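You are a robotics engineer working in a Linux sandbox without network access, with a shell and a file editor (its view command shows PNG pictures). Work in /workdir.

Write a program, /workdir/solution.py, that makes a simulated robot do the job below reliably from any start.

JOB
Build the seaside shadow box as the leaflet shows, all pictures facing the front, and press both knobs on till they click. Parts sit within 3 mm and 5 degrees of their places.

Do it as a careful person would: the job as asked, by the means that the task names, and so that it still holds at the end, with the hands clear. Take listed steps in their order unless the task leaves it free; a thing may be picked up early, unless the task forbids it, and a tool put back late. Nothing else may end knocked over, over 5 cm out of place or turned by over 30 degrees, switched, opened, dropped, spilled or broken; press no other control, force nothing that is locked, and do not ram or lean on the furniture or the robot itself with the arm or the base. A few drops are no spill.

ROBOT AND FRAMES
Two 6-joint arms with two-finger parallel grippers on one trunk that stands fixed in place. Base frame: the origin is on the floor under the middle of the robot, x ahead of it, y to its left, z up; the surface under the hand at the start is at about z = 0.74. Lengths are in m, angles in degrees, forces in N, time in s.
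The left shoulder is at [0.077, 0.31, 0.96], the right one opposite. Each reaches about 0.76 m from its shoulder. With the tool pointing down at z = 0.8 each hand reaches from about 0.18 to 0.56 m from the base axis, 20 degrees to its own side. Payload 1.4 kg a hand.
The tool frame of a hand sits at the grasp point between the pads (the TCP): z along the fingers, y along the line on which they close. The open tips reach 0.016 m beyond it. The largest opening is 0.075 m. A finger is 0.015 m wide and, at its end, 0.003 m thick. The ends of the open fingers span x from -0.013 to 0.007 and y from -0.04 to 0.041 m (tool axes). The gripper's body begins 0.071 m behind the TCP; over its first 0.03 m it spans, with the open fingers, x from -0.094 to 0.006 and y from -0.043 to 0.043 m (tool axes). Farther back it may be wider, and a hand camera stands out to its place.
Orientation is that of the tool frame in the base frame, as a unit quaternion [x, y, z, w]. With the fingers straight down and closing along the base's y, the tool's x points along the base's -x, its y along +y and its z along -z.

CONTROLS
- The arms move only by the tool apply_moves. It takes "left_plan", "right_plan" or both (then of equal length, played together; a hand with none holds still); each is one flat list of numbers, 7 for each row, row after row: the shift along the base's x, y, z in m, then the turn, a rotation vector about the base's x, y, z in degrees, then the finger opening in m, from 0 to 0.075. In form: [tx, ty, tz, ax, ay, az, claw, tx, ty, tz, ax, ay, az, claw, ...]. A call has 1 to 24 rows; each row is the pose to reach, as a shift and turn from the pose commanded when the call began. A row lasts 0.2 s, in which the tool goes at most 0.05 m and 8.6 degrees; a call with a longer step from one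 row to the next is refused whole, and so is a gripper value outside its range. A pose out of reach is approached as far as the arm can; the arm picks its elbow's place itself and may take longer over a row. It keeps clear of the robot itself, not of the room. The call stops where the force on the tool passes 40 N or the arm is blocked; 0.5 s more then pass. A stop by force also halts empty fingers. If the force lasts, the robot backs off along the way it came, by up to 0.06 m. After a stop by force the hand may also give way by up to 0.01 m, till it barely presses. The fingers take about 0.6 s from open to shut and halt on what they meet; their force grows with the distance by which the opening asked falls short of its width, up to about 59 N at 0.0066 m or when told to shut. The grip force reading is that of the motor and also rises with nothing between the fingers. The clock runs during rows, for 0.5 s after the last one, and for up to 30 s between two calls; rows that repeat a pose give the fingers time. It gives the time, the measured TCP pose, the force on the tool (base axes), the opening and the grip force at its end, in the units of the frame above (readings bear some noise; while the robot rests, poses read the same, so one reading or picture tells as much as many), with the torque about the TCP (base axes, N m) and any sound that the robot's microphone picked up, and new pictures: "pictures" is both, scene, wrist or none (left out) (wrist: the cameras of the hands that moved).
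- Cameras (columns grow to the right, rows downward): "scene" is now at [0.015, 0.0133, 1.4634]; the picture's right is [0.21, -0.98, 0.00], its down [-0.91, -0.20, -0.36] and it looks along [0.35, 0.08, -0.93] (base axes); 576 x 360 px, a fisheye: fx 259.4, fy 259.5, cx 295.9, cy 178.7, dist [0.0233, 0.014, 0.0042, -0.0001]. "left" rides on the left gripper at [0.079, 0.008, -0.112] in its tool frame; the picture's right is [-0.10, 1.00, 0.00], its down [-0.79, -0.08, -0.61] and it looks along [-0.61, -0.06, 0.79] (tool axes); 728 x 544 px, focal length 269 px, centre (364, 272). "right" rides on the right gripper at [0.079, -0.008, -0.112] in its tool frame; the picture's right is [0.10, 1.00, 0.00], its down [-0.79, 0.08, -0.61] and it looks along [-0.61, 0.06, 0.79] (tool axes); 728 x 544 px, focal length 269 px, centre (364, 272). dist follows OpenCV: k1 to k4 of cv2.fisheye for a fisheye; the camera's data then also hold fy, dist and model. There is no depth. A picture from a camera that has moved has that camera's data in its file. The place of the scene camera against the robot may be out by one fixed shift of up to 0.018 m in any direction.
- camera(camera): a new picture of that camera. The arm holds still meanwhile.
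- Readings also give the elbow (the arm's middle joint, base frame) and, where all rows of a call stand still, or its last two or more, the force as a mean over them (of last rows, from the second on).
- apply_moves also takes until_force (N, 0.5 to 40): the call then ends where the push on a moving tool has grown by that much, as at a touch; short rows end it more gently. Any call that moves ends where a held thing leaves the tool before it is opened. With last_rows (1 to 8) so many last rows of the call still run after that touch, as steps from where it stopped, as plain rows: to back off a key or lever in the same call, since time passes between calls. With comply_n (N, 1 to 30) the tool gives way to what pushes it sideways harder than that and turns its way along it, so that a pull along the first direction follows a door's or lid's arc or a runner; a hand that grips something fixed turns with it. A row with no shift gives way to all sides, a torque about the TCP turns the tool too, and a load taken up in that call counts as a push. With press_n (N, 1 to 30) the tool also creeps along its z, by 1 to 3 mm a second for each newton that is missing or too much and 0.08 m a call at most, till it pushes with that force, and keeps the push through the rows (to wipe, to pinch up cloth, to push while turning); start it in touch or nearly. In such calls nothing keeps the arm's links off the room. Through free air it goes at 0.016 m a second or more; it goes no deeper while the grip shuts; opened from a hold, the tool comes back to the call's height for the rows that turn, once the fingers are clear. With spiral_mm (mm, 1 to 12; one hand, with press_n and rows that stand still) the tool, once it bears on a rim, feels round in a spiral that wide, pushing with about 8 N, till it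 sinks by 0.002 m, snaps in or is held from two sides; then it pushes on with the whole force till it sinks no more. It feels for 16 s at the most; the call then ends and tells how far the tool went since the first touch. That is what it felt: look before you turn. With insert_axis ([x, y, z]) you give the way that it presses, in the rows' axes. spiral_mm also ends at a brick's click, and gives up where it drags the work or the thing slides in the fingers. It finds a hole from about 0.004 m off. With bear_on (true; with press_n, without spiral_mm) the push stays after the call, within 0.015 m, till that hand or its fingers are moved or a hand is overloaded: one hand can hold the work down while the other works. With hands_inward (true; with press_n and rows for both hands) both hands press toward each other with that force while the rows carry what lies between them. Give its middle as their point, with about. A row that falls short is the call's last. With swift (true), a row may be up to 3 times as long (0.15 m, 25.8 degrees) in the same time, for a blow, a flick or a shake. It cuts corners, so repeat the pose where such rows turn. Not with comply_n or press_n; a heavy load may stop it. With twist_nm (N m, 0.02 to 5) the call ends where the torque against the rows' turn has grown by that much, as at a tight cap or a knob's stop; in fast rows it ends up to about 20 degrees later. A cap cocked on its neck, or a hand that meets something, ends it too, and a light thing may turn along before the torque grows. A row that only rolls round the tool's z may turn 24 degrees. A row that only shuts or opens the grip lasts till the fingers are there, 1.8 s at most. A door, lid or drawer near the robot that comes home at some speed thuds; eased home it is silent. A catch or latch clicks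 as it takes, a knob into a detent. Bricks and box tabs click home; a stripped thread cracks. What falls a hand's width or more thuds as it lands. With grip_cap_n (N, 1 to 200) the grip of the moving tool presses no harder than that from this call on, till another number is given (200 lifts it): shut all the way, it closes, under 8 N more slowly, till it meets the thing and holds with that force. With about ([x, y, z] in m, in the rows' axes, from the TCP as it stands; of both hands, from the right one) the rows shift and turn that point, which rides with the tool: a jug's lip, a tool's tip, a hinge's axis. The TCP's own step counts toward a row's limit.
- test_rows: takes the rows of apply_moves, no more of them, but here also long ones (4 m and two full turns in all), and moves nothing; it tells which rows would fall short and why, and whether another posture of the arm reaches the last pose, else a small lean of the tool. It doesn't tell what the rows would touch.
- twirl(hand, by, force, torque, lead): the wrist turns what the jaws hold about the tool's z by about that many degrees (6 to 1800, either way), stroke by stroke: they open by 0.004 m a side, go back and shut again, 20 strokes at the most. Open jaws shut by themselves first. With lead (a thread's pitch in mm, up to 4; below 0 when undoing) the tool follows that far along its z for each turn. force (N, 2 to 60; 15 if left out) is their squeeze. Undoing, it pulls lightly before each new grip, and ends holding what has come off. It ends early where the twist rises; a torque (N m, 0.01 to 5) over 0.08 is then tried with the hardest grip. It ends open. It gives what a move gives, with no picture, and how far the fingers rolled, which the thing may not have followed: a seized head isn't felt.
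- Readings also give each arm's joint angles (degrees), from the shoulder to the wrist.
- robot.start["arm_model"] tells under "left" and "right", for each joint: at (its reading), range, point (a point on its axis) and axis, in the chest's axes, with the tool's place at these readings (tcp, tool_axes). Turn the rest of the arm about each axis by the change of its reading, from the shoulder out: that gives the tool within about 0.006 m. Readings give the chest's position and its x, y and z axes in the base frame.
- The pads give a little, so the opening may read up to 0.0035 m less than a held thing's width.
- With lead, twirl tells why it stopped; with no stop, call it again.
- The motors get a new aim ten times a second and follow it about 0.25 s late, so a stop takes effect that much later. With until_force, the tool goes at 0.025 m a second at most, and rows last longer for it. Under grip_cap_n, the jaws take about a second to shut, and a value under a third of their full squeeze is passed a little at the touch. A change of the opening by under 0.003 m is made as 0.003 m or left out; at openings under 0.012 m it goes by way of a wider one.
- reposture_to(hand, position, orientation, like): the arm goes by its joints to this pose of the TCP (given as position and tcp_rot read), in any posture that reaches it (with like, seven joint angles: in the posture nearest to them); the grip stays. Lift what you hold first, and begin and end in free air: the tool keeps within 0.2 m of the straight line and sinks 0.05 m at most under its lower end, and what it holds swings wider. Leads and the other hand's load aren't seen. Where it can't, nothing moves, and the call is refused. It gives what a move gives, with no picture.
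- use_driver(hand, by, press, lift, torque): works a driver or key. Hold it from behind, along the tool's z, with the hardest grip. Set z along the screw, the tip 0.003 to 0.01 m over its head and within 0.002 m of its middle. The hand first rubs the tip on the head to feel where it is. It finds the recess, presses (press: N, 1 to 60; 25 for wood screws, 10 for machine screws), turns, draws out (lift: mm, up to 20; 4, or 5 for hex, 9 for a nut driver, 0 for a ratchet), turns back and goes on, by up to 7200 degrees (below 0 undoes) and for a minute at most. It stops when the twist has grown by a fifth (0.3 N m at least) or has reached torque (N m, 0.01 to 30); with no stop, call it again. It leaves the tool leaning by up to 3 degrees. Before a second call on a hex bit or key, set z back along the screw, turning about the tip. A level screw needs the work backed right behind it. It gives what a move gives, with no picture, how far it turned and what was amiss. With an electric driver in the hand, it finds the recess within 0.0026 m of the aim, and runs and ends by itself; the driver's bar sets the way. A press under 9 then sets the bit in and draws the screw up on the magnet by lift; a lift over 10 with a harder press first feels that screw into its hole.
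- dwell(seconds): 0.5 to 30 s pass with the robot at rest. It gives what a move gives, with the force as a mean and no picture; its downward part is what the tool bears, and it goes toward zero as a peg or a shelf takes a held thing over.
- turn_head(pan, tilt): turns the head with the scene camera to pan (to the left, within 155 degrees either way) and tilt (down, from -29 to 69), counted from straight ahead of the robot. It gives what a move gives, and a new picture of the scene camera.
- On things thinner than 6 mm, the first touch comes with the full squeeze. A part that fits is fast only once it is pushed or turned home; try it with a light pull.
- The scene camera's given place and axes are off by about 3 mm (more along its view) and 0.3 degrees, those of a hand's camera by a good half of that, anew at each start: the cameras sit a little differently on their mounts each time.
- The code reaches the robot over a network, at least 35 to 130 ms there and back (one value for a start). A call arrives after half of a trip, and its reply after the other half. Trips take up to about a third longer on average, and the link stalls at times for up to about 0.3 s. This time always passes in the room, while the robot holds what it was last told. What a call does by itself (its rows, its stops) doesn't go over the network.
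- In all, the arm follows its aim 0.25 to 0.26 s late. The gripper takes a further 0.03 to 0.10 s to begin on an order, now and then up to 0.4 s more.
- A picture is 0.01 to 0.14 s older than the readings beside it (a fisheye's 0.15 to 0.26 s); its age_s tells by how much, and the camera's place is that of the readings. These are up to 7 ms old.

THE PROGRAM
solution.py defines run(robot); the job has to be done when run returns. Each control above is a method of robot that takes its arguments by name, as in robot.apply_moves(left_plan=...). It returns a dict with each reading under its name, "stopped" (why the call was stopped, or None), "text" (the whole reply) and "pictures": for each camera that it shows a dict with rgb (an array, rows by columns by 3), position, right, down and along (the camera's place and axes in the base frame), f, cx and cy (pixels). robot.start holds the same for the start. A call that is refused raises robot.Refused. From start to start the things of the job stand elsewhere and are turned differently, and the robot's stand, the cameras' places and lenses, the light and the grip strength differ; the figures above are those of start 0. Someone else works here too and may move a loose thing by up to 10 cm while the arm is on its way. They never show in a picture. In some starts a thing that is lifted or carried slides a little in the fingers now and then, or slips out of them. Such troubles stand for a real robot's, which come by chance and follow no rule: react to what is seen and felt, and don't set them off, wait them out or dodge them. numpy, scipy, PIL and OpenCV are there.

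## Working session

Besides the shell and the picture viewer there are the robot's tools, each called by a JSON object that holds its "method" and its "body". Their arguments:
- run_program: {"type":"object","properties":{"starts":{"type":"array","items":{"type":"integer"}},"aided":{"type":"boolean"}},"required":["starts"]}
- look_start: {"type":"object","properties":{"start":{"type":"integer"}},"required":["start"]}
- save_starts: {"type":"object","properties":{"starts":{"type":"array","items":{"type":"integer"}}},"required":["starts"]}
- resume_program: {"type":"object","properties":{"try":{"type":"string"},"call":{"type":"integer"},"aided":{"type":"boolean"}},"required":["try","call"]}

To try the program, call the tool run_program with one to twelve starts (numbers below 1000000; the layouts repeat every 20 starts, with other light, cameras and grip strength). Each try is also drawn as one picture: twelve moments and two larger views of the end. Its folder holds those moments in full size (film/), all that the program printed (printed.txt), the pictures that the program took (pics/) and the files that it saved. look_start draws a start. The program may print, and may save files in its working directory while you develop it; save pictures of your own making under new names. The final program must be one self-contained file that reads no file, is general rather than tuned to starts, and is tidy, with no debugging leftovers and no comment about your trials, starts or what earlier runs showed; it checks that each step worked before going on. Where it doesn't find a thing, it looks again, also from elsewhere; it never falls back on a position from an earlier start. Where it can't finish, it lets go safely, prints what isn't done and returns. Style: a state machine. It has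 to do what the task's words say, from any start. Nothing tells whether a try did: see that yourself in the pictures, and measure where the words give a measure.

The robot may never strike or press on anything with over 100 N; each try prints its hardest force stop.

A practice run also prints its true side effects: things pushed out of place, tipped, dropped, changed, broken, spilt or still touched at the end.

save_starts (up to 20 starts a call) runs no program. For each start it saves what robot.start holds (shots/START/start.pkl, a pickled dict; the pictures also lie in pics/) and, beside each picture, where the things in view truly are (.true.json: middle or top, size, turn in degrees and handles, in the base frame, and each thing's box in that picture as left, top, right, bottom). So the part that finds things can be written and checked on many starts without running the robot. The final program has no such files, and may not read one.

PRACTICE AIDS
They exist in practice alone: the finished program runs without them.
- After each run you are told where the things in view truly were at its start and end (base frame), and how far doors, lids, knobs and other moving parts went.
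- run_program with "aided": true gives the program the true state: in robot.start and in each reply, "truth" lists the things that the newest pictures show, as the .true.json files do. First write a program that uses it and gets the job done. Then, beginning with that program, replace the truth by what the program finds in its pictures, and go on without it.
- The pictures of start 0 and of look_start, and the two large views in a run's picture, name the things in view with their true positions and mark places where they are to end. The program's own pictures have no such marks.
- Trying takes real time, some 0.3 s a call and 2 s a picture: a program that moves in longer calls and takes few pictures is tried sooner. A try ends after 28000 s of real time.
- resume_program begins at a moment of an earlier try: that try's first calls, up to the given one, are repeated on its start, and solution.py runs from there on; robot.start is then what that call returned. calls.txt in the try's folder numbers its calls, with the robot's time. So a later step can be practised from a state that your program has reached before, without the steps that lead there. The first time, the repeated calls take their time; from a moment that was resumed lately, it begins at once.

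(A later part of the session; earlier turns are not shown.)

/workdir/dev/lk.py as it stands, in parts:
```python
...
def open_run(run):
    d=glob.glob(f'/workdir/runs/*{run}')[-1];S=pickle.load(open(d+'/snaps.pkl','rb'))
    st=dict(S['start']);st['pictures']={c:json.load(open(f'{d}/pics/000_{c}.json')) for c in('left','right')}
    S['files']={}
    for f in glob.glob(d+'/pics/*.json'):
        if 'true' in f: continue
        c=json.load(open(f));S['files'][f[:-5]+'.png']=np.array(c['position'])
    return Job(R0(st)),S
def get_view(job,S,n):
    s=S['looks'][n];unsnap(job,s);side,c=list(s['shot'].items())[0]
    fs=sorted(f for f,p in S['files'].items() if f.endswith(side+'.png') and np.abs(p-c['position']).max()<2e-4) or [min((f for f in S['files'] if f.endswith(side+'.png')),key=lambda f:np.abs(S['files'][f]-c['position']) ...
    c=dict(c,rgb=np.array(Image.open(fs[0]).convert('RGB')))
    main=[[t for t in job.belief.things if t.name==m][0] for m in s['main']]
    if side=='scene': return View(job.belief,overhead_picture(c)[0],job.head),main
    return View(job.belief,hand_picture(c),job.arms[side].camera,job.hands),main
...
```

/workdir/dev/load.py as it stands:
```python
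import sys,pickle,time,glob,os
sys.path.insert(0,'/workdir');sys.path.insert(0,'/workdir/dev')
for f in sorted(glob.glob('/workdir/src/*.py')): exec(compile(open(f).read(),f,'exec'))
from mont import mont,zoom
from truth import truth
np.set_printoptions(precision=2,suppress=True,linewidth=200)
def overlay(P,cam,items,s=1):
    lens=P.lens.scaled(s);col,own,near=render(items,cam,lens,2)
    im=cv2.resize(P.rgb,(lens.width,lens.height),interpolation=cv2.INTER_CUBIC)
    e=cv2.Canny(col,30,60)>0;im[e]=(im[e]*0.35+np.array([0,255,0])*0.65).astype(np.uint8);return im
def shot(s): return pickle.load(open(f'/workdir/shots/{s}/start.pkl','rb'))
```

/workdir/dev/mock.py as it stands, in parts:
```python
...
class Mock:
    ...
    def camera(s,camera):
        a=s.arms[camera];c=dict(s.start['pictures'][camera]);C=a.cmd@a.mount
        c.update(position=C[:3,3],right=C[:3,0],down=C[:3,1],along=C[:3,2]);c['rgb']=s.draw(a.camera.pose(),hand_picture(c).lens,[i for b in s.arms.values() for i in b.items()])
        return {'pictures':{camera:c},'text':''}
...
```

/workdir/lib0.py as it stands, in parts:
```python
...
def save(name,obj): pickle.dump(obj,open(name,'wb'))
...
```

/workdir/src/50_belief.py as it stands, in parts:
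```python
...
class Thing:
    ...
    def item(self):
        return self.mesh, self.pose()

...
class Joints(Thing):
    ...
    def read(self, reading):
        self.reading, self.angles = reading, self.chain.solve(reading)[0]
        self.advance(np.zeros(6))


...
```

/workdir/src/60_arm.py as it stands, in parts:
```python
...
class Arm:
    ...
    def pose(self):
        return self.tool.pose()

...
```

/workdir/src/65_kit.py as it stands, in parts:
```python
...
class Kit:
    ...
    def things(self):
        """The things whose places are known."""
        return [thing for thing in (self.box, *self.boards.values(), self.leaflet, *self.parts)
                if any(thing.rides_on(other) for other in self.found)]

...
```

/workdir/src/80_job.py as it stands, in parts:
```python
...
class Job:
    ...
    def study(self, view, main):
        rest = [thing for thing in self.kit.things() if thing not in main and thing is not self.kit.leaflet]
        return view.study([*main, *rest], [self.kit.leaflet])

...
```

```bash
cd /workdir && for i in 0 1 2 3 4 5 6 7; do echo == $i; grep "SLIDE\|TROUBLE\|END\|TEXT\|SKIP\|lower False\|STATE drag" runs/013_start$i/log.txt | cut -c1-140 | head -24; done
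```

```text
== 0
  44   97   lower False (-1.4 0.7 9.0)(0.5 -0.3 0.3)
  55  113   lower False (-1.5 0.5 8.6)(0.5 -0.0 0.1)
  78  145 STATE drag beach huts box (0.359 -0.111) 120 -> (0.360 -0.060) 45
 112  220 SLIDE beach huts (1.9 0.4 2.6) 3
 132  246   lower False (-0.7 -0.2 3.6)(1.2 0.3 0.0)
 136  251 SLIDE beach huts (1.9 0.0 2.2) 4
 214  418   lower False (-0.7 -0.6 6.1)(0.9 0.0 0.1)
 311  614   lower False (-0.2 -3.3 8.6)(0.1 -0.2 0.3)
 547 1017   lower False (-2.1 0.2 8.3)(-0.2 0.1 0.4)
 562 1041    TEXT ['heard: snap']
 600 1134    TEXT ['heard: snap']
 602 1142    TEXT ['stopped in row 7 (right hand): the arm was blocked; the commanded pose is now the measured one']
 602 1142 TROUBLE the right arm was stopped: stopped in row 7 (right hand): the arm was blocked; the commanded pose is now the measured one
 605 1159 TROUBLE the box is not in sight
 608 1179 TROUBLE the box is not in sight
 611 1198 TROUBLE the box is not in sight
 611 1198 END todo ['back knob']
== 1
  15   49 STATE drag surf box (0.525 -0.140) -23 -> (0.440 -0.060) 0
 147  298 SLIDE wave (1.7 -0.3 9.6) 11
 159  318   lower False (1.2 -1.1 8.2)(-0.7 -0.6 -0.2)
 175  341   lower False (0.3 -0.8 8.8)(0.4 0.1 0.1)
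 191  367   lower False (3.6 0.5 7.2)(1.9 -0.6 0.6)
 208  395   lower False (1.6 0.4 7.1)(0.6 -0.6 0.2)
 222  419   lower False (1.2 0.6 6.8)(-0.0 -0.3 0.2)
 236  443   lower False (-0.3 0.7 7.1)(0.0 0.8 0.0)
 237  445 TROUBLE the wave does not go in
 257  485   lower False (-1.2 0.9 5.7)(-0.9 -0.1 0.1)
 278  514   lower False (-1.2 1.0 5.5)(-0.5 0.6 0.1)
 294  535   lower False (-0.6 0.9 4.5)(-0.2 0.7 0.0)
 311  557   lower False (1.3 1.0 3.1)(0.6 0.4 0.4)
 386  714   lower False (5.0 -0.8 8.6)(0.7 -0.3 0.8)
 430  794   lower False (1.2 -0.3 6.0)(0.8 0.2 0.4)
 449  825 STATE drag left side panel box (0.447 -0.068) -1 -> (0.500 -0.100) -15
 477  910 SLIDE left side panel (0.3 0.3 7.8) 4
 493  936   lower False (-1.1 1.2 88.1)(-0.0 0.2 -0.1)
 530  996   lower False (2.7 -0.3 9.3)(-0.4 -2.5 -0.3)
 537 1019 TROUBLE the box is not in sight
 540 1031 TROUBLE the box is not in sight
 543 1041 TROUBLE the box is not in sight
 543 1041 END todo ['left side panel', 'right side panel', 'sky', 'pane', 'top frame', 'front knob', 'back knob']
== 2
  76  146   lower False (0.9 3.1 8.5)(0.6 0.1 0.5)
 200  339   lower False (3.0 2.0 9.1)(0.7 -0.2 -0.0)
 247  429   lower False (2.4 0.6 6.2)(-0.2 0.3 -0.5)
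 322  549   lower False (-1.4 4.0 89.9)(0.2 -0.1 0.3)
 336  567   lower False (-2.1 4.7 90.1)(1.3 0.3 0.1)
 352  587   lower False (-1.1 4.4 89.7)(0.8 0.2 -0.3)
 382  629 STATE drag right side panel box (0.374 -0.079) -69 -> (0.320 -0.080) 0
 439  744   lower False (0.2 0.3 18.4)(-0.5 0.5 0.2)
 446  763 TROUBLE the box is not in sight
 449  775 TROUBLE the box is not in sight
 452  786 TROUBLE the box is not in sight
 455  798 TROUBLE the box is not in sight
 455  798 END todo ['right side panel', 'sky', 'pane', 'top frame', 'front knob', 'back knob']
== 3
  45   94   lower False (6.4 0.9 8.8)(0.6 -1.0 0.1)
  54  104   lower False (1.3 0.7 7.1)(0.6 -0.7 0.3)
  72  125   lower False (0.8 0.4 6.2)(0.6 -0.2 0.1)
  85  141   lower False (0.9 0.7 6.5)(0.4 0.3 -0.1)
 134  208 STATE drag boat box (0.448 -0.128) -65 -> (0.340 -0.060) 0
 154  255 TROUBLE the boat cannot be brought to its seat
 155  258 TROUBLE the boat cannot be brought to its seat
 156  260 TROUBLE the boat cannot be brought to its seat
 157  262 TROUBLE the boat cannot be brought to its seat
 157  262 END todo ['boat', 'wave', 'pier', 'lighthouse', 'big wheel', 'left side panel', 'right side panel', 'sky', 'pane', 'top frame', 'f
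== 4
 244  489 SLIDE left side panel (-2.0 -0.1 5.4) 1
 257  508   lower False (2.1 -0.5 90.0)(-0.1 -1.1 0.2)
 300  580 SLIDE right side panel (1.2 0.4 3.5) 1
 324  613   lower False (-0.6 -0.9 8.8)(-1.1 0.9 0.1)
 344  646   lower False (-0.2 -0.7 17.0)(-0.9 -0.0 0.3)
 377  701 STATE drag sky box (0.451 0.091) -82 -> (0.360 0.080) -90
 409  788 SLIDE sky (0.0 6.4 11.7) 5
 428  818   lower False (-0.9 0.9 100.2)(-0.6 -0.6 -0.1)
 447  848   lower False (-2.5 1.4 101.5)(-0.0 0.4 -0.0)
 467  880   lower False (0.8 2.7 87.0)(0.4 0.2 0.1)
 487  914   lower False (-1.1 1.6 87.5)(-0.6 -0.2 0.7)
 506  945   lower False (-1.7 1.6 87.3)(-1.1 -1.0 0.3)
 526  973   lower False (-0.3 2.1 88.3)(-0.4 -0.7 0.3)
 527  976 TROUBLE the sky does not go in
 555 1017   lower False (-1.3 2.9 87.9)(0.1 -0.8 0.4)
 596 1075   lower False (-3.8 0.2 12.3)(-0.2 0.5 -0.3)
 603 1093 TROUBLE the box is not in sight
 606 1105 TROUBLE the box is not in sight
 609 1117 TROUBLE the box is not in sight
 609 1117 END todo ['sky', 'pane', 'top frame', 'front knob', 'back knob']
== 5
  29   79 SLIDE surf (0.7 -0.2 3.3) 2
  47  115 STATE drag beach huts box (0.428 -0.070) 175 -> (0.360 -0.040) -120
 291  615 SLIDE right side panel (2.7 -1.2 6.8) 1
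 463  953    TEXT ['heard: snap']
 494 1026    TEXT ['heard: snap']
 502 1049 END todo []
== 6
  14   41 STATE drag surf box (0.503 -0.170) 33 -> (0.400 -0.120) -90
  57  146   lower False (0.9 0.5 6.1)(-0.2 0.4 -0.0)
  68  162   lower False (1.3 -0.1 6.1)(-0.8 -0.6 0.0)
  84  180   lower False (1.0 0.0 5.7)(-0.7 -0.2 -0.0)
 128  243   lower False (1.3 0.1 5.8)(0.4 0.5 -0.1)
 238  436 STATE drag lighthouse box (0.401 -0.126) -90 -> (0.420 -0.100) 0
 320  609 TROUBLE the cutout board is not in sight
 360  681   lower False (1.1 0.5 11.4)(0.0 0.5 0.5)
 383  721   lower False (1.3 0.7 8.1)(0.2 0.4 0.3)
 406  757   lower False (1.6 0.6 8.3)(0.1 0.2 0.4)
 426  792   lower False (1.6 0.5 7.9)(-0.1 0.2 0.4)
 447  830   lower False (1.8 0.6 7.4)(0.1 0.0 0.2)
 476  881   lower False (1.5 0.4 9.9)(-0.1 0.1 0.4)
 477  888 TROUBLE the left side panel does not go in
 508  934 STATE drag right side panel box (0.431 -0.099) -2 -> (0.420 -0.140) 90
 542 1011 SLIDE right side panel (0.0 0.4 2.5) 1
 606 1118   lower False (0.1 -1.4 90.1)(0.0 0.1 0.1)
 617 1135   lower False (1.9 0.1 88.9)(0.8 -0.5 -0.0)
 626 1148   lower False (1.1 -1.9 87.9)(0.3 -0.6 -0.5)
 639 1167   lower False (0.6 -0.6 87.0)(0.1 -0.5 0.1)
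 654 1188   lower False (-0.5 -1.9 86.1)(0.3 0.1 -0.2)
 671 1209   lower False (0.0 -2.3 85.7)(0.2 -0.0 0.1)
 672 1212 TROUBLE the sky does not go in
 692 1240   lower False (0.7 -1.9 85.6)(0.3 -0.1 0.1)
== 7
  49  104   lower False (-2.8 -0.3 8.4)(-0.1 -0.0 -0.2)
  68  134 STATE drag beach huts box (0.397 -0.063) 138 -> (0.340 -0.060) 45
 333  667   lower False (-2.8 -0.0 90.2)(-0.2 -0.5 -0.1)
 342  679   lower False (-1.3 0.2 89.0)(-0.2 0.2 -0.2)
 359  700   lower False (-2.9 -0.9 88.0)(-0.3 0.9 -0.0)
 370  716   lower False (-2.3 -0.1 88.2)(-0.2 0.2 -0.1)
 380  730   lower False (-2.0 -0.1 87.4)(-0.3 0.6 -0.2)
 520  985   lower False (9.8 1.2 8.0)(0.1 -4.9 0.2)
 566 1058    TEXT ['heard: snap']
 599 1126    TEXT ['heard: snap']
 607 1154 END todo []
```

```bash
cd /workdir && show(){ awk -v a=$2 -v b=$3 '$1>=a && $1<=b' runs/013_start$1/log.txt | cut -c1-${4:-230}; }; show 0 27 72; echo; show 3 28 100
```

```text
  27   61   settle 6 (-0.3 -0.7 -3.0)(0.2 -0.1 -0.3) -> (-0.2 0.5 -0.2)(-0.2 -0.5 -0.1)
  28   63   jaws 3.2 (-0.2 -0.5 -0.2)(0.0 0.2 0.4) F(-1.2 -0.3 0.1) T(0.02 -0.06 0.07)
  29   65   glide (-0.0 0.3 0.1)(0.3 -0.0 -0.0) w3.2 F(-0.1 0.2 -1.4) T(0.01 -0.04 -0.02)
  30   67   look#6 cutout board 500:0.99 d2.9 (-0.4 0.0 0.8)(0.1 -0.1 -0.0) err(-4 8 -0) y1.2 t0/0 | surf 220:0.91 d1.3 (-0.2 -0.0 0.2)(-0.0 -0.0 0.1) err(-5 7 -0) y1.1 t0/0 
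  30   67 STATE carry surf in hand (0.3 0.0 0.2)(-0.0 -0.6 -0.1)
  32   79   travel left (0.383 -0.080 0.904) (-1.6 -3.3 2.5)(0.7 -0.8 0.1) q (49 55 41 69 84 -5) off (-0.2 1.1 -1.1 2.1 2.6 -5.9) w3.2
  33   80   look#7 box 500:0.92 d3.9 (-2.9 3.9 0.8)(0.3 0.4 -0.2) err(2 6 -1) y0.8 t0/0 | surf 253:0.90 d0.7 (-0.0 0.1 -0.2)(0.3 0.1 -0.0) err(1 7 1) y0.8 t1/2 
  33   80 STATE insert surf 
  34   81   settle 1 (0.3 -5.0 -0.7)(0.5 -1.2 -0.1) -> (1.7 -1.4 3.8)(0.1 -0.5 0.0)
  35   86   glide (-3.2 -0.6 -3.6)(-0.0 0.6 0.2) w3.2 F(0.6 0.6 -0.2) T(0.01 0.03 0.01)
  36   87   settle 1 (-3.5 -0.5 -5.8)(-0.0 0.6 0.2) -> (0.1 -0.8 -2.3)(0.2 -0.2 0.0)
  37   89   look#8 box 500:0.87 d2.6 (0.3 0.6 -0.2)(0.0 0.0 0.0) err(2 7 -1) y0.8 t0/0 | surf 263:0.93 d0.6 (-0.0 -0.0 -0.1)(-0.1 0.0 0.0) err(1 7 -0) y0.7 t0/1 
  39   91   settle 2 (-1.0 -0.8 -3.6)(0.0 -0.2 0.1) -> (0.1 0.2 0.4)(0.7 -0.3 0.2)
  40   92    down (-0.7 -0.7 9.6)(0.7 -0.2 -0.0) F(-1.4 1.7 0.5) T(0.02 0.00 0.03)
  41   93    down (-0.8 -0.6 9.1)(0.7 -0.2 -0.0) F(-1.9 2.3 1.7) T(-0.01 -0.06 0.03)
  42   95    down (-0.8 -0.5 8.6)(0.7 -0.2 -0.0) F(-2.8 2.3 3.5) T(-0.07 -0.05 0.03)
  43   96    down (-0.6 -0.3 8.3)(0.7 -0.3 0.4) F(-3.8 4.0 3.6) T(-0.08 -0.05 0.00)
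  44   97   look#9 box 500:0.85 d3.0 (0.2 -0.5 -0.7)(-0.0 -0.0 0.1) err(2 7 -1) y0.8 t0/0 | surf 249:0.92 d1.0 (0.0 -0.1 -0.1)(-0.2 -0.0 0.0) err(1 7 -0) y1.0 t1/2 
  44   97   lower False (-1.4 0.7 9.0)(0.5 -0.3 0.3)
  45   99   glide (1.8 0.5 5.3)(0.1 -0.3 -0.0) w3.2 F(4.6 -4.5 -1.3) T(0.02 0.03 -0.02)
  46  101   glide (2.0 -0.4 2.7)(0.1 -0.3 -0.1) w3.2 F(0.4 -0.6 -1.5) T(-0.03 0.02 0.00)
  47  102   settle 1 (2.1 -0.3 0.8)(0.1 -0.3 -0.1) -> (-0.1 -0.6 0.9)(0.2 0.2 -0.1)
  48  103   look#10 box 500:0.88 d1.1 (-0.4 0.1 0.6)(0.1 0.1 -0.0) err(2 7 -1) y0.8 t0/0 | surf 257:0.92 d0.8 (-0.1 0.0 -0.1)(0.0 0.0 -0.0) err(1 7 1) y0.8 t0/1 
  50  106   settle 2 (-1.1 -0.4 0.4)(0.1 0.1 -0.1) -> (-0.1 -0.3 0.6)(0.5 0.2 0.0)
  51  108    down (-1.5 -0.5 9.6)(0.5 0.3 -0.0) F(-3.1 2.3 1.3) T(-0.06 -0.05 -0.01)
  52  109    down (-0.5 -0.6 8.5)(0.5 -0.1 0.0) F(-4.1 4.4 1.7) T(-0.03 -0.01 0.01)
  53  111    down (-0.7 -0.6 8.5)(0.6 -0.0 0.1) F(-2.2 2.0 1.9) T(-0.05 -0.01 0.00)
  54  112    down (-0.6 -0.5 8.2)(0.6 -0.0 0.1) F(-1.6 3.2 2.7) T(-0.04 -0.07 -0.03)
  55  113   look#11 box 500:0.83 d2.9 (0.1 -0.8 -0.3)(-0.0 -0.1 0.0) err(2 7 -1) y0.7 t0/0 | surf 250:0.92 d1.1 (-0.0 -0.0 -0.1)(-0.1 0.0 0.0) err(2 8 -1) y0.8 t1/1 
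  55  113   lower False (-1.5 0.5 8.6)(0.5 -0.0 0.1)
  56  115   glide (4.0 1.3 5.3)(0.2 -1.1 0.3) w3.2 F(-1.7 3.0 -1.0) T(-0.07 -0.03 0.03)
  57  117   glide (-0.7 -1.4 0.4)(0.1 -0.0 -0.1) w3.2 F(2.3 -2.1 -0.7) T(-0.04 -0.02 -0.01)
  58  118   settle 1 (-0.7 -1.4 -1.6)(0.1 -0.0 -0.1) -> (0.2 0.6 -0.1)(0.6 -0.0 0.0)
  59  119   look#12 box 500:0.92 d1.5 (-0.3 0.8 0.5)(0.0 0.1 -0.1) err(2 7 -1) y0.7 t0/0 | surf 259:0.89 d0.8 (-0.0 0.0 -0.1)(0.0 0.0 -0.0) err(2 7 0) y0.7 t1/1 
  67  128   settle 8 (-0.4 0.9 -0.8)(0.5 -0.2 -0.0) -> (-0.0 -0.3 -0.8)(0.7 -0.1 -0.1)
  68  129    down (-2.0 -1.1 9.8)(0.5 0.2 0.1) F(-2.1 2.0 0.9) T(-0.02 -0.02 -0.01)
  69  131    down (-1.1 -0.8 8.9)(0.7 -0.4 0.1) F(-2.6 2.5 1.1) T(-0.04 -0.02 0.01)
  70  132    down (-0.2 -0.6 7.6)(0.6 -0.3 0.1) F(1.5 -1.8 2.2) T(0.00 -0.06 0.01)
  71  133    down (0.1 -0.4 7.2)(0.7 -0.5 0.1) F(-3.9 3.9 2.7) T(-0.02 -0.05 0.01)
  72  135    down (0.2 -0.7 6.9)(0.7 -0.5 0.2) F(-3.1 1.9 3.6) T(-0.04 -0.05 -0.02)

  28   72   travel left (0.409 -0.136 0.904) (1.6 -3.2 6.3)(0.6 -0.6 -0.1) q (48 54 48 53 81 -13) off (1.7 -0.9 0.6 -3.0 2.4 0.6) w3.2
  29   73   look#9 box 500:0.83 d4.5 (-0.0 -3.9 6.4)(-0.8 -0.3 -0.3) err(1 -5 -1) y-0.9 t0/0 | surf 258:0.42 d0.8 (-0.0 0.1 0.1)(0.2 0.0 0.2) err(2 -3 -1) y-1.3 t1/1 
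  29   73 STATE insert surf 
  30   74   settle 1 (1.6 -4.7 8.7)(-0.3 -0.8 -0.6) -> (1.4 -0.4 3.0)(-0.1 -0.3 -0.1)
  31   79   glide (-1.0 0.0 -5.7)(0.3 -0.0 0.1) w3.2 F(-0.2 0.0 0.9) T(-0.01 0.00 0.01)
  32   80   settle 1 (-1.0 0.2 -7.7)(0.3 -0.0 0.1) -> (1.0 0.1 -1.1)(0.3 -0.6 -0.1)
  33   81   look#10 box 500:0.68 d3.6 (0.7 0.2 0.7)(-0.1 -0.0 -0.1) err(2 -5 -1) y-0.9 t0/0 | surf 268:0.43 d0.6 (-0.0 0.0 0.1)(0.1 0.0 0.0) err(1 -4 -1) y-0.8 t1/1 
  41   89   settle 8 (2.3 1.0 -1.5)(0.3 -0.7 -0.1) -> (-3.2 -1.1 1.1)(-0.1 0.3 -0.0)
  42   90    down (3.5 1.9 10.1)(-0.0 -0.0 0.0) F(-1.4 0.6 0.7) T(0.02 -0.01 -0.03)
  43   91    down (5.5 1.7 9.5)(0.0 -0.6 -0.0) F(1.2 0.3 2.5) T(0.01 -0.04 0.04)
  44   93    down (6.6 2.1 9.0)(0.0 -1.3 -0.0) F(1.9 -1.7 2.8) T(-0.04 -0.04 0.01)
  45   94   look#11 box 500:0.77 d5.3 (-0.1 0.7 0.4)(-0.2 0.0 0.2) err(2 -5 -1) y-0.8 t0/0 | surf 267:0.51 d1.2 (0.2 0.1 0.1)(0.5 0.4 0.2) err(2 -3 -1) y-0.8 t1/2 
  45   94   lower False (6.4 0.9 8.8)(0.6 -1.0 0.1)
  46   95   glide (1.3 0.4 5.4)(0.3 -0.6 -0.1) w3.2 F(-0.6 -0.5 -1.3) T(0.02 -0.05 0.01)
  47   96   glide (-0.9 -0.6 2.7)(-0.1 -0.0 -0.0) w3.2 F(3.9 -2.3 -1.3) T(0.03 0.00 0.00)
  47   96   settle 0 (-0.9 -0.7 0.7)(-0.1 -0.0 -0.0) -> (-0.9 -0.7 0.7)(-0.1 -0.0 -0.0)
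  48   97   look#12 box 500:0.74 d2.0 (0.4 -0.1 0.6)(0.1 -0.1 -0.1) err(2 -5 -1) y-0.9 t0/0 | surf 253:0.51 d0.8 (0.3 0.1 -0.0)(0.1 -0.1 0.1) err(2 -3 -1) y-0.7 t0/0 
  48   97   settle 0 (-0.5 -0.3 0.0)(-0.2 0.1 -0.2) -> (-0.5 -0.3 0.0)(-0.2 0.1 -0.2)
  49   98    down (3.0 0.2 10.3)(0.4 -0.5 0.0) F(-2.0 1.4 1.6) T(0.04 0.03 0.00)
  50   99    down (1.9 -0.0 7.0)(0.3 0.0 0.2) F(-2.8 3.5 1.2) T(0.00 -0.03 -0.04)
  51  101    down (1.6 0.7 7.2)(0.3 0.1 -0.1) F(-4.0 3.8 2.3) T(-0.04 -0.03 0.02)
  52  102    down (1.7 0.4 7.2)(0.2 0.3 0.2) F(-0.7 1.1 3.8) T(-0.07 -0.07 0.00)
  53  103    down (2.1 0.5 6.6)(0.5 -0.7 0.2) F(1.3 -1.1 2.6) T(-0.01 -0.03 0.02)
  54  104   look#13 box 500:0.83 d4.2 (0.0 -0.7 0.0)(-0.1 0.1 -0.1) err(2 -5 -1) y-1.0 t0/0 | surf 268:0.48 d1.3 (0.2 0.1 0.0)(0.2 0.0 0.0) err(2 -4 -1) y-0.7 t1/1 
  54  104   lower False (1.3 0.7 7.1)(0.6 -0.7 0.3)
  55  106   glide (1.2 0.1 5.2)(0.1 -0.3 0.1) w3.2 F(0.2 0.3 -1.6) T(0.02 -0.02 0.00)
  56  107   glide (0.5 0.2 0.1)(0.0 -0.0 0.1) w3.2 F(-0.2 0.1 -1.2) T(0.02 -0.03 0.03)
  56  107   settle 0 (0.6 0.3 -1.9)(0.0 -0.0 0.1) -> (0.6 0.3 -1.9)(0.0 -0.0 0.1)
  57  108   look#14 box 500:0.65 d1.6 (-0.0 0.1 0.5)(-0.0 -0.0 -0.0) err(3 -4 -1) y-1.0 t0/0 | surf 280:0.53 d0.9 (0.1 0.0 -0.0)(0.1 0.0 0.0) err(3 -3 -1) y-1.0 t0/0 
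  65  117   settle 8 (1.1 0.7 -2.8)(-0.0 0.0 0.1) -> (0.4 0.5 -0.3)(-0.5 -0.1 0.1)
  66  118    down (1.2 0.6 10.5)(0.8 -0.4 -0.0) F(-0.7 1.8 0.9) T(0.00 0.02 -0.04)
  67  119    down (1.2 0.4 9.3)(0.8 -0.2 0.1) F(0.5 -0.9 1.1) T(0.02 0.04 0.01)
  68  120    down (0.7 0.5 6.9)(0.7 -0.0 0.1) F(-2.7 3.5 1.7) T(0.02 0.03 0.04)
  69  122    down (1.4 -0.0 6.4)(0.5 -0.2 0.0) F(-2.2 1.6 0.9) T(0.06 0.00 -0.02)
  70  123    down (1.5 0.4 5.6)(0.5 -0.2 0.0) F(-3.1 3.5 1.5) T(-0.02 -0.05 -0.01)
  71  124    down (1.5 0.2 5.5)(0.5 -0.2 0.0) F(-2.0 1.6 3.2) T(-0.02 -0.04 0.02)
  72  125   look#15 box 500:0.84 d4.5 (0.1 -0.5 -0.5)(-0.1 0.1 -0.1) err(3 -5 -1) y-1.0 t0/0 | surf 282:0.45 d1.3 (0.0 0.0 -0.0)(0.1 0.1 -0.0) err(3 -3 -1) y-0.9 t1/1 
  72  125   lower False (0.8 0.4 6.2)(0.6 -0.2 0.1)
  73  126   glide (-1.2 -0.3 -1.9)(0.1 -0.0 0.1) w3.2 F(0.2 -0.4 -0.7) T(0.02 -0.02 0.00)
  74  127   glide (-2.1 -0.4 -3.2)(-0.1 0.6 -0.2) w3.2 F(2.3 -2.6 -1.7) T(0.02 0.01 -0.03)
  78  133   settle 4 (-2.4 -0.5 -5.3)(-0.1 0.6 -0.2) -> (-1.1 0.6 -1.2)(-0.2 0.0 0.2)
  79  134   look#16 box 500:0.71 d2.3 (0.5 -0.6 0.5)(0.0 -0.1 0.0) err(3 -4 -1) y-1.0 t0/0 | surf 276:0.55 d0.9 (0.1 0.0 -0.0)(0.0 -0.0 0.0) err(3 -3 -1) y-1.1 t0/0 
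  80  135   settle 1 (-0.7 0.4 -1.8)(-0.2 0.1 0.1) -> (0.5 0.0 0.6)(-0.3 -0.5 0.0)
  81  136    down (2.0 0.6 7.3)(0.4 0.0 -0.1) F(0.5 1.1 0.5) T(0.00 0.02 0.01)
  82  137    down (1.3 0.2 6.2)(0.5 0.2 -0.0) F(-1.8 2.0 2.3) T(-0.02 -0.03 -0.04)
  83  139    down (1.5 1.2 6.3)(0.3 0.1 0.0) F(0.2 0.7 3.1) T(-0.06 -0.03 0.02)
  84  140    down (1.3 1.3 6.0)(0.2 0.4 0.0) F(-2.9 4.4 3.9) T(-0.03 -0.08 0.02)
  85  141   look#17 box 500:0.80 d4.2 (-0.3 0.2 -0.2)(-0.1 0.0 0.1) err(3 -4 -1) y-0.9 t0/0 | surf 276:0.50 d1.3 (0.0 0.0 -0.1)(0.1 -0.0 -0.0) err(4 -3 -2) y-1.0 t0/0 
  85  141   lower False (0.9 0.7 6.5)(0.4 0.3 -0.1)
  86  142   glide (-0.6 -0.6 2.8)(-0.1 -0.2 0.2) w3.2 F(3.1 -1.6 -1.8) T(0.00 -0.06 0.02)
  87  143   glide (-0.9 -0.1 -0.1)(-0.1 0.2 -0.2) w3.2 F(3.0 -1.9 -0.1) T(0.01 -0.01 -0.03)
  87  143   settle 0 (-1.0 -0.2 -2.1)(-0.1 0.2 -0.2) -> (-1.0 -0.2 -2.1)(-0.1 0.2 -0.2)
  88  145   look#18 box 500:0.67 d1.5 (0.0 0.1 0.5)(-0.0 -0.1 0.0) err(3 -4 -1) y-0.9 t0/0 | surf 279:0.56 d0.9 (0.0 -0.0 -0.1)(-0.0 0.0 -0.0) err(4 -3 -1) y-0.8 t0/0 
  96  154   settle 8 (-0.5 0.4 -2.9)(-0.0 0.1 -0.1) -> (1.7 0.6 1.4)(-0.1 -0.1 -0.0)
  97  155    down (-0.8 0.0 7.6)(0.1 -0.1 0.0) F(0.2 0.4 1.0) T(0.03 0.02 -0.02)
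  98  156    down (0.5 -0.1 7.0)(0.1 -0.4 -0.1) F(-1.9 1.9 0.5) T(0.04 0.02 -0.04)
  99  157    down (0.6 0.4 3.7)(0.2 -0.2 0.0) F(-1.7 2.2 0.8) T(0.02 0.01 -0.01)
 100  158    down (0.9 0.6 2.8)(0.2 -0.2 0.0) F(-1.3 1.7 1.3) T(0.04 0.02 0.07)
```

```bash
cd /workdir && for i in 0 1 4 5 6; do echo == $i; grep -B12 "SLIDE" runs/013_start$i/log.txt | grep "SLIDE\|look#\|STATE" | sed 's/look#\([0-9]*\) [a-z ]* 500:[0-9.]* d[0-9.]* ([^)]*)([^)]*)/#\1/' | cut -c1-170 ; grep "STATE pick" runs/013_start$i/log.txt | cut -c22- | tr '\n' ';'; echo; done
```

```text
== 0
 102  197   #18 err(-4 8 -1) y1.4 t0/0 | beach huts 183:0.72 d3.3 (2.0 -1.3 -0.2)(0.2 0.3 -0.1) err(-2 6 -1) y1.5 t0/0 
 104  199   #19 err(-4 8 -1) y1.4 t0/0 | beach huts 232:0.70 d1.2 (0.2 -0.2 -0.4)(-0.0 0.0 0.1) err(-2 6 -1) y1.5 t0/0 
 109  206   #20 err(-4 9 -1) y1.5 t0/0 | beach huts 111:0.56 d1.0 (-0.3 -0.2 0.1)(-0.5 -0.0 0.0) err(-3 6 -1) y1.5 t0/0 
 109  206 STATE carry beach huts in hand (0.3 0.1 1.4)(0.5 0.4 -0.0)
 112  220   #21 err(1 7 -1) y0.9 t0/0 | beach huts 117:0.68 d0.7 (0.0 -0.1 0.0)(-0.3 -0.1 0.0) err(3 7 2) y1.1 t1/3 
 112  220 SLIDE beach huts (1.9 0.4 2.6) 3
 132  246   #23 err(0 7 -1) y0.9 t0/0 | beach huts 122:0.48 d0.9 (-0.1 0.1 0.0)(0.3 0.1 0.0) err(2 7 1) y0.9 t1/4 BAD:panel board 500:0.16
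 136  251   #24 err(1 7 -1) y0.9 t0/0 | beach huts 124:0.36 d0.8 (-0.0 -0.0 0.0)(-0.0 -0.0 -0.0) err(2 7 2) y1.0 t0/4 BAD:panel board 500:0.25
 136  251 SLIDE beach huts (1.9 0.0 2.2) 4
surf x12 lean-15 yaw-0;beach huts x0 lean0 yaw180;boat x0 lean0 yaw180;wave x0 lean0 yaw-0;pier x0 lean0 yaw180;lighthouse x0 lean0 yaw180;big wheel x0 lean0 yaw-0;left side panel x0 lean-30 yaw180;right side panel x0 lean-15 yaw180;sky x0 lean-15 yaw180;pane x0 lean-15 yaw180;top frame x0 lean0 yaw180;front knob x0 lean0 yaw-120;back knob x0 lean0 yaw-150;
== 1
 138  277   #28 err(-2 -3 -1) y0.1 t0/0 | wave 277:0.79 d2.7 (-1.2 -1.2 -3.1)(-0.5 0.3 -0.3) err(-2 -3 -0) y0.1 t0/0 
 140  279   #29 err(-2 -3 -1) y0.1 t0/0 | wave 290:0.45 d1.1 (-1.2 0.1 -0.4)(-0.0 0.1 0.1) err(-2 -3 -0) y0.1 t0/0 
 144  287   #30 err(-3 -3 -1) y0.1 t0/0 | wave 117:0.61 d0.8 (-0.0 -0.3 0.1)(-0.6 0.0 -0.2) err(-3 -6 9) y-0.1 t0/11 
 144  287 STATE carry wave in hand (0.6 0.2 -0.1)(0.7 0.1 -0.0)
 147  298   #31 err(-2 -3 0) y0.2 t0/0 | wave 126:0.57 d0.7 (-0.1 0.2 -0.1)(0.3 0.0 0.1) err(-1 -4 10) y-0.7 t0/11 
 147  298 SLIDE wave (1.7 -0.3 9.6) 11
 469  890   #84 err(-3 -4 -1) y0.1 t0/0 | left side panel 452:0.95 d2.6 (0.8 -0.3 -0.4)(-0.5 -0.0 -0.4) err(-3 -4 -0) y0.1 t0/0 
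 471  893   #85 err(-3 -4 -1) y0.0 t0/0 | left side panel 500:0.95 d1.2 (-0.4 0.2 -0.3)(-0.1 -0.0 -0.0) err(-3 -4 -0) y0.1 t0/0 
 474  899   #86 err(-3 -4 -1) y0.1 t0/0 | left side panel 288:0.96 d1.1 (0.4 -0.3 0.3)(-0.3 -0.1 -0.3) err(-2 -4 -0) y-0.1 t0/0 
 474  899 STATE carry left side panel in hand (-1.3 -0.1 0.3)(-0.4 0.2 0.1)
 477  910   #87 err(-3 -5 -1) y-0.6 t0/0 | left side panel 280:0.82 d0.7 (-0.1 0.1 -0.1)(0.1 0.1 0.0) err(-3 -5 7) y-0.4 t1/4 BAD:pier 110:0.25,lighthouse 104:0.33,big wh
 477  910 SLIDE left side panel (0.3 0.3 7.8) 4
surf x-12 lean-30 yaw180;beach huts x0 lean-15 yaw180;boat x0 lean-30 yaw180;wave x-36 lean-15 yaw180;pier x0 lean-15 yaw180;lighthouse x0 lean-30 yaw180;big wheel x0 lean-30 yaw180;left side panel x0 lean30 yaw-0;
== 4
 232  464   #53 err(-13 6 -1) y0.6 t0/0 | left side panel 415:0.77 d2.4 (-1.2 -0.1 -0.2)(0.1 0.2 -0.0) err(-12 7 -0) y0.6 t0/0 
 235  467   #54 err(-13 6 -1) y0.5 t0/0 | left side panel 500:0.50 d1.3 (-0.2 -0.5 -0.9)(-0.1 0.0 0.1) err(-12 7 -0) y0.6 t0/0 
 241  476   #55 err(-13 6 -1) y0.5 t0/0 | left side panel 465:0.79 d1.3 (0.1 1.0 0.1)(0.8 -0.1 0.2) err(-12 7 -1) y0.9 t1/0 
 241  476 STATE carry left side panel in hand (-0.1 -0.2 0.2)(-0.8 -0.2 -0.0)
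 244  489   #56 err(-10 5 -0) y1.0 t0/0 | left side panel 463:0.67 d0.6 (-0.2 -0.2 0.1)(-0.2 0.0 -0.0) err(-12 5 5) y1.4 t0/1 
 244  489 SLIDE left side panel (-2.0 -0.1 5.4) 1
 289  560   #62 err(-14 5 -1) y0.6 t0/0 | right side panel 500:0.83 d3.3 (-3.5 -1.2 0.5)(-0.5 0.1 0.0) err(-14 6 -0) y0.6 t0/0 
 291  562   #63 err(-14 5 -1) y0.6 t0/0 | right side panel 500:0.74 d1.4 (-0.6 -0.2 -0.2)(-0.1 -0.0 0.0) err(-14 7 -0) y0.6 t0/0 
 297  570   #64 err(-13 6 -1) y0.8 t0/0 | right side panel 500:0.82 d1.4 (0.3 -0.0 0.4)(-0.0 -0.1 0.0) err(-14 8 0) y0.4 t0/1 
 297  570 STATE carry right side panel in hand (-0.8 -0.0 0.2)(-0.0 -0.4 -0.0)
 300  580   #65 err(-10 5 0) y0.9 t0/0 | right side panel 500:0.80 d0.7 (0.2 -0.1 0.1)(-0.1 0.0 0.0) err(-8 5 4) y0.9 t1/1 
 300  580 SLIDE right side panel (1.2 0.4 3.5) 1
 397  765   #76 err(-7 3 -1) y0.5 t0/0 | sky 500:0.65 d3.9 (2.1 -1.3 -1.6)(0.6 -0.3 0.0) err(-7 5 -0) y0.5 t0/0 
 402  771   #77 err(-7 3 -1) y0.5 t0/0 | sky 500:0.54 d1.6 (1.0 0.2 -0.2)(0.0 -0.0 -0.1) err(-7 5 -0) y0.5 t0/0 
 406  778   #78 err(-7 3 -1) y0.3 t0/0 | sky 383:0.41 d1.3 (0.4 -0.0 0.1)(-0.1 -0.3 -0.2) err(-8 9 12) y0.4 t0/5 
 406  778 STATE carry sky in hand (-0.4 0.0 1.6)(0.0 0.2 0.2)
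 409  788   #79 err(-11 3 -1) y0.3 t0/0 | sky 321:0.56 d0.8 (0.1 0.3 0.1)(0.2 -0.0 -0.1) err(-11 10 11) y0.2 t1/5 BAD:surf 337:0.38,boat 165:0.19,wave 347:0.12
 409  788 SLIDE sky (0.0 6.4 11.7) 5
surf x-24 lean0 yaw180;beach huts x0 lean0 yaw180;boat x0 lean-15 yaw180;wave x-24 lean0 yaw180;pier x0 lean0 yaw180;lighthouse x0 lean-15 yaw180;big wheel x0 lean-15 yaw180;left side panel x0 lean-15 yaw180;right side panel x0 lean-30 yaw-0;sky x25 lean-30 yaw-0;
== 5
  18   57   #4 err(2 1 -1) y1.0 t0/0 | surf 337:0.94 d3.6 (-4.0 -1.8 -1.4)(-0.1 -0.0 0.0) err(2 0 -1) y1.0 t0/0 
  21   60   #5 err(1 1 -1) y1.0 t0/0 | surf 418:0.84 d1.2 (-0.3 -0.5 -0.3)(-0.3 -0.0 0.1) err(1 0 -1) y1.1 t0/0 
  26   68   #6 err(1 1 -1) y0.9 t0/0 | surf 222:0.86 d1.0 (-0.1 -0.2 0.0)(-0.6 -0.0 0.2) err(1 2 -1) y1.2 t1/0 
  26   68 STATE carry surf in hand (0.1 -0.1 0.8)(-0.6 0.2 -0.0)
  29   79   #7 err(5 1 -1) y0.7 t0/0 | surf 253:0.59 d0.7 (0.1 -0.1 0.0)(-0.2 -0.1 0.0) err(5 1 3) y0.7 t1/2 
  29   79 SLIDE surf (0.7 -0.2 3.3) 2
 281  594   #63 err(-1 1 -1) y1.3 t0/0 | right side panel 500:0.74 d3.4 (-4.0 -0.3 -0.7)(-0.5 0.2 -0.1) err(-2 3 -1) y1.2 t0/0 
 283  596   #64 err(-1 1 -1) y1.3 t0/0 | right side panel 500:0.65 d1.3 (-0.4 -0.2 -0.4)(-0.2 -0.0 -0.0) err(-2 3 -1) y1.2 t0/0 
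 288  604   #65 err(-1 2 -1) y1.2 t0/0 | right side panel 477:0.69 d1.4 (0.3 0.0 0.0)(0.0 -0.0 -0.1) err(-2 4 2) y1.2 t0/0 
 288  604 STATE carry right side panel in hand (0.1 0.0 -0.1)(0.1 0.8 0.1)
 291  615   #66 err(2 1 0) y1.0 t0/0 | right side panel 500:0.70 d0.8 (0.4 -0.1 0.1)(-0.0 -0.1 0.0) err(5 -0 7) y0.8 t1/1 
 291  615 SLIDE right side panel (2.7 -1.2 6.8) 1
surf x12 lean-15 yaw-0;beach huts x0 lean0 yaw180;boat x0 lean-15 yaw180;wave x0 lean0 yaw-0;pier x0 lean0 yaw180;lighthouse x0 lean-15 yaw180;big wheel x0 lean0 yaw-0;left side panel x0 lean-15 yaw180;right side panel x0 lean-30 yaw-0;sky x0 lean-15 yaw-0;pane x0 lean-15 yaw-0;top frame x0 lean0 yaw180;front knob x0 lean0 yaw-150;back knob x0 lean0 yaw-150;
== 6
 536  997   #94 err(-13 2 -1) y0.7 t0/0 | right side panel 500:0.62 d1.3 (-0.0 0.5 0.1)(0.4 -0.0 0.1) err(-14 1 0) y0.8 t1/0 BAD:lighthouse 128:0.38,big wheel 74:0.11
 536  997 STATE carry right side panel in hand (0.3 -0.1 -0.1)(-0.4 -0.1 0.2)
 539 1006   #95 err(-11 1 -1) y1.0 t0/0 | right side panel 500:0.80 d0.8 (-0.7 0.0 0.2)(0.0 0.3 -0.0) err(-10 1 1) y1.0 t1/1 BAD:boat 207:0.16,lighthouse 265:0.21,big whe
 539 1006 STATE insert right side panel 
 542 1011   #96 err(-11 0 -1) y1.0 t0/0 | right side panel 500:0.77 d0.6 (-0.2 -0.0 0.1)(-0.0 0.0 0.0) err(-11 1 2) y1.0 t0/1 BAD:boat 216:0.21,lighthouse 292:0.11,big wh
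 542 1011 SLIDE right side panel (0.0 0.4 2.5) 1
surf x-36 lean-15 yaw180;beach huts x0 lean-15 yaw180;boat x0 lean-30 yaw180;wave x0 lean-30 yaw180;pier x12 lean-30 yaw180;lighthouse x0 lean-30 yaw180;big wheel x0 lean-30 yaw180;left side panel x-20 lean-30 yaw180;left side panel x-20 lean-30 yaw180;right side panel x0 lean-30 yaw180;sky x0 lean30 yaw-0;
```

```bash
cd /workdir && cat > dev/pair.py <<'E'
"""usage: pair.py RUN:LOOK,... x0,y0,x1,y1 scale : raw crops side by side"""
exec(open('/workdir/dev/lk.py').read().split("if __name__")[0])
box=[int(x) for x in sys.argv[2].split(',')];k=float(sys.argv[3]);cols=[];C={}
for a in sys.argv[1].split(','):
    r,n=a.split(':')
    if r not in C:C[r]=open_run('013_start'+r if len(r)<3 else r)
    job,S=C[r];v,main=get_view(job,S,int(n))
    if len(sys.argv)>4:
        job.study(v,main);o=overlay(v.picture,v.camera.pose(),[t.item() for t in {*job.kit.things(),*main}]+v.screens(),k)
    else:o=cv2.resize(v.picture.rgb,None,fx=k,fy=k,interpolation=cv2.INTER_CUBIC)
    cols.append(o[int(box[1]*k):int(box[3]*k),int(box[0]*k):int(box[2]*k)])
Image.fromarray(np.hstack(cols)).save('/workdir/v/a.png')
E
python3 dev/pair.py 0:20,0:21,1:86,1:87,4:55,4:56,4:77,4:78 320,0,410,400 2.2
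```

```text
(no output)
```

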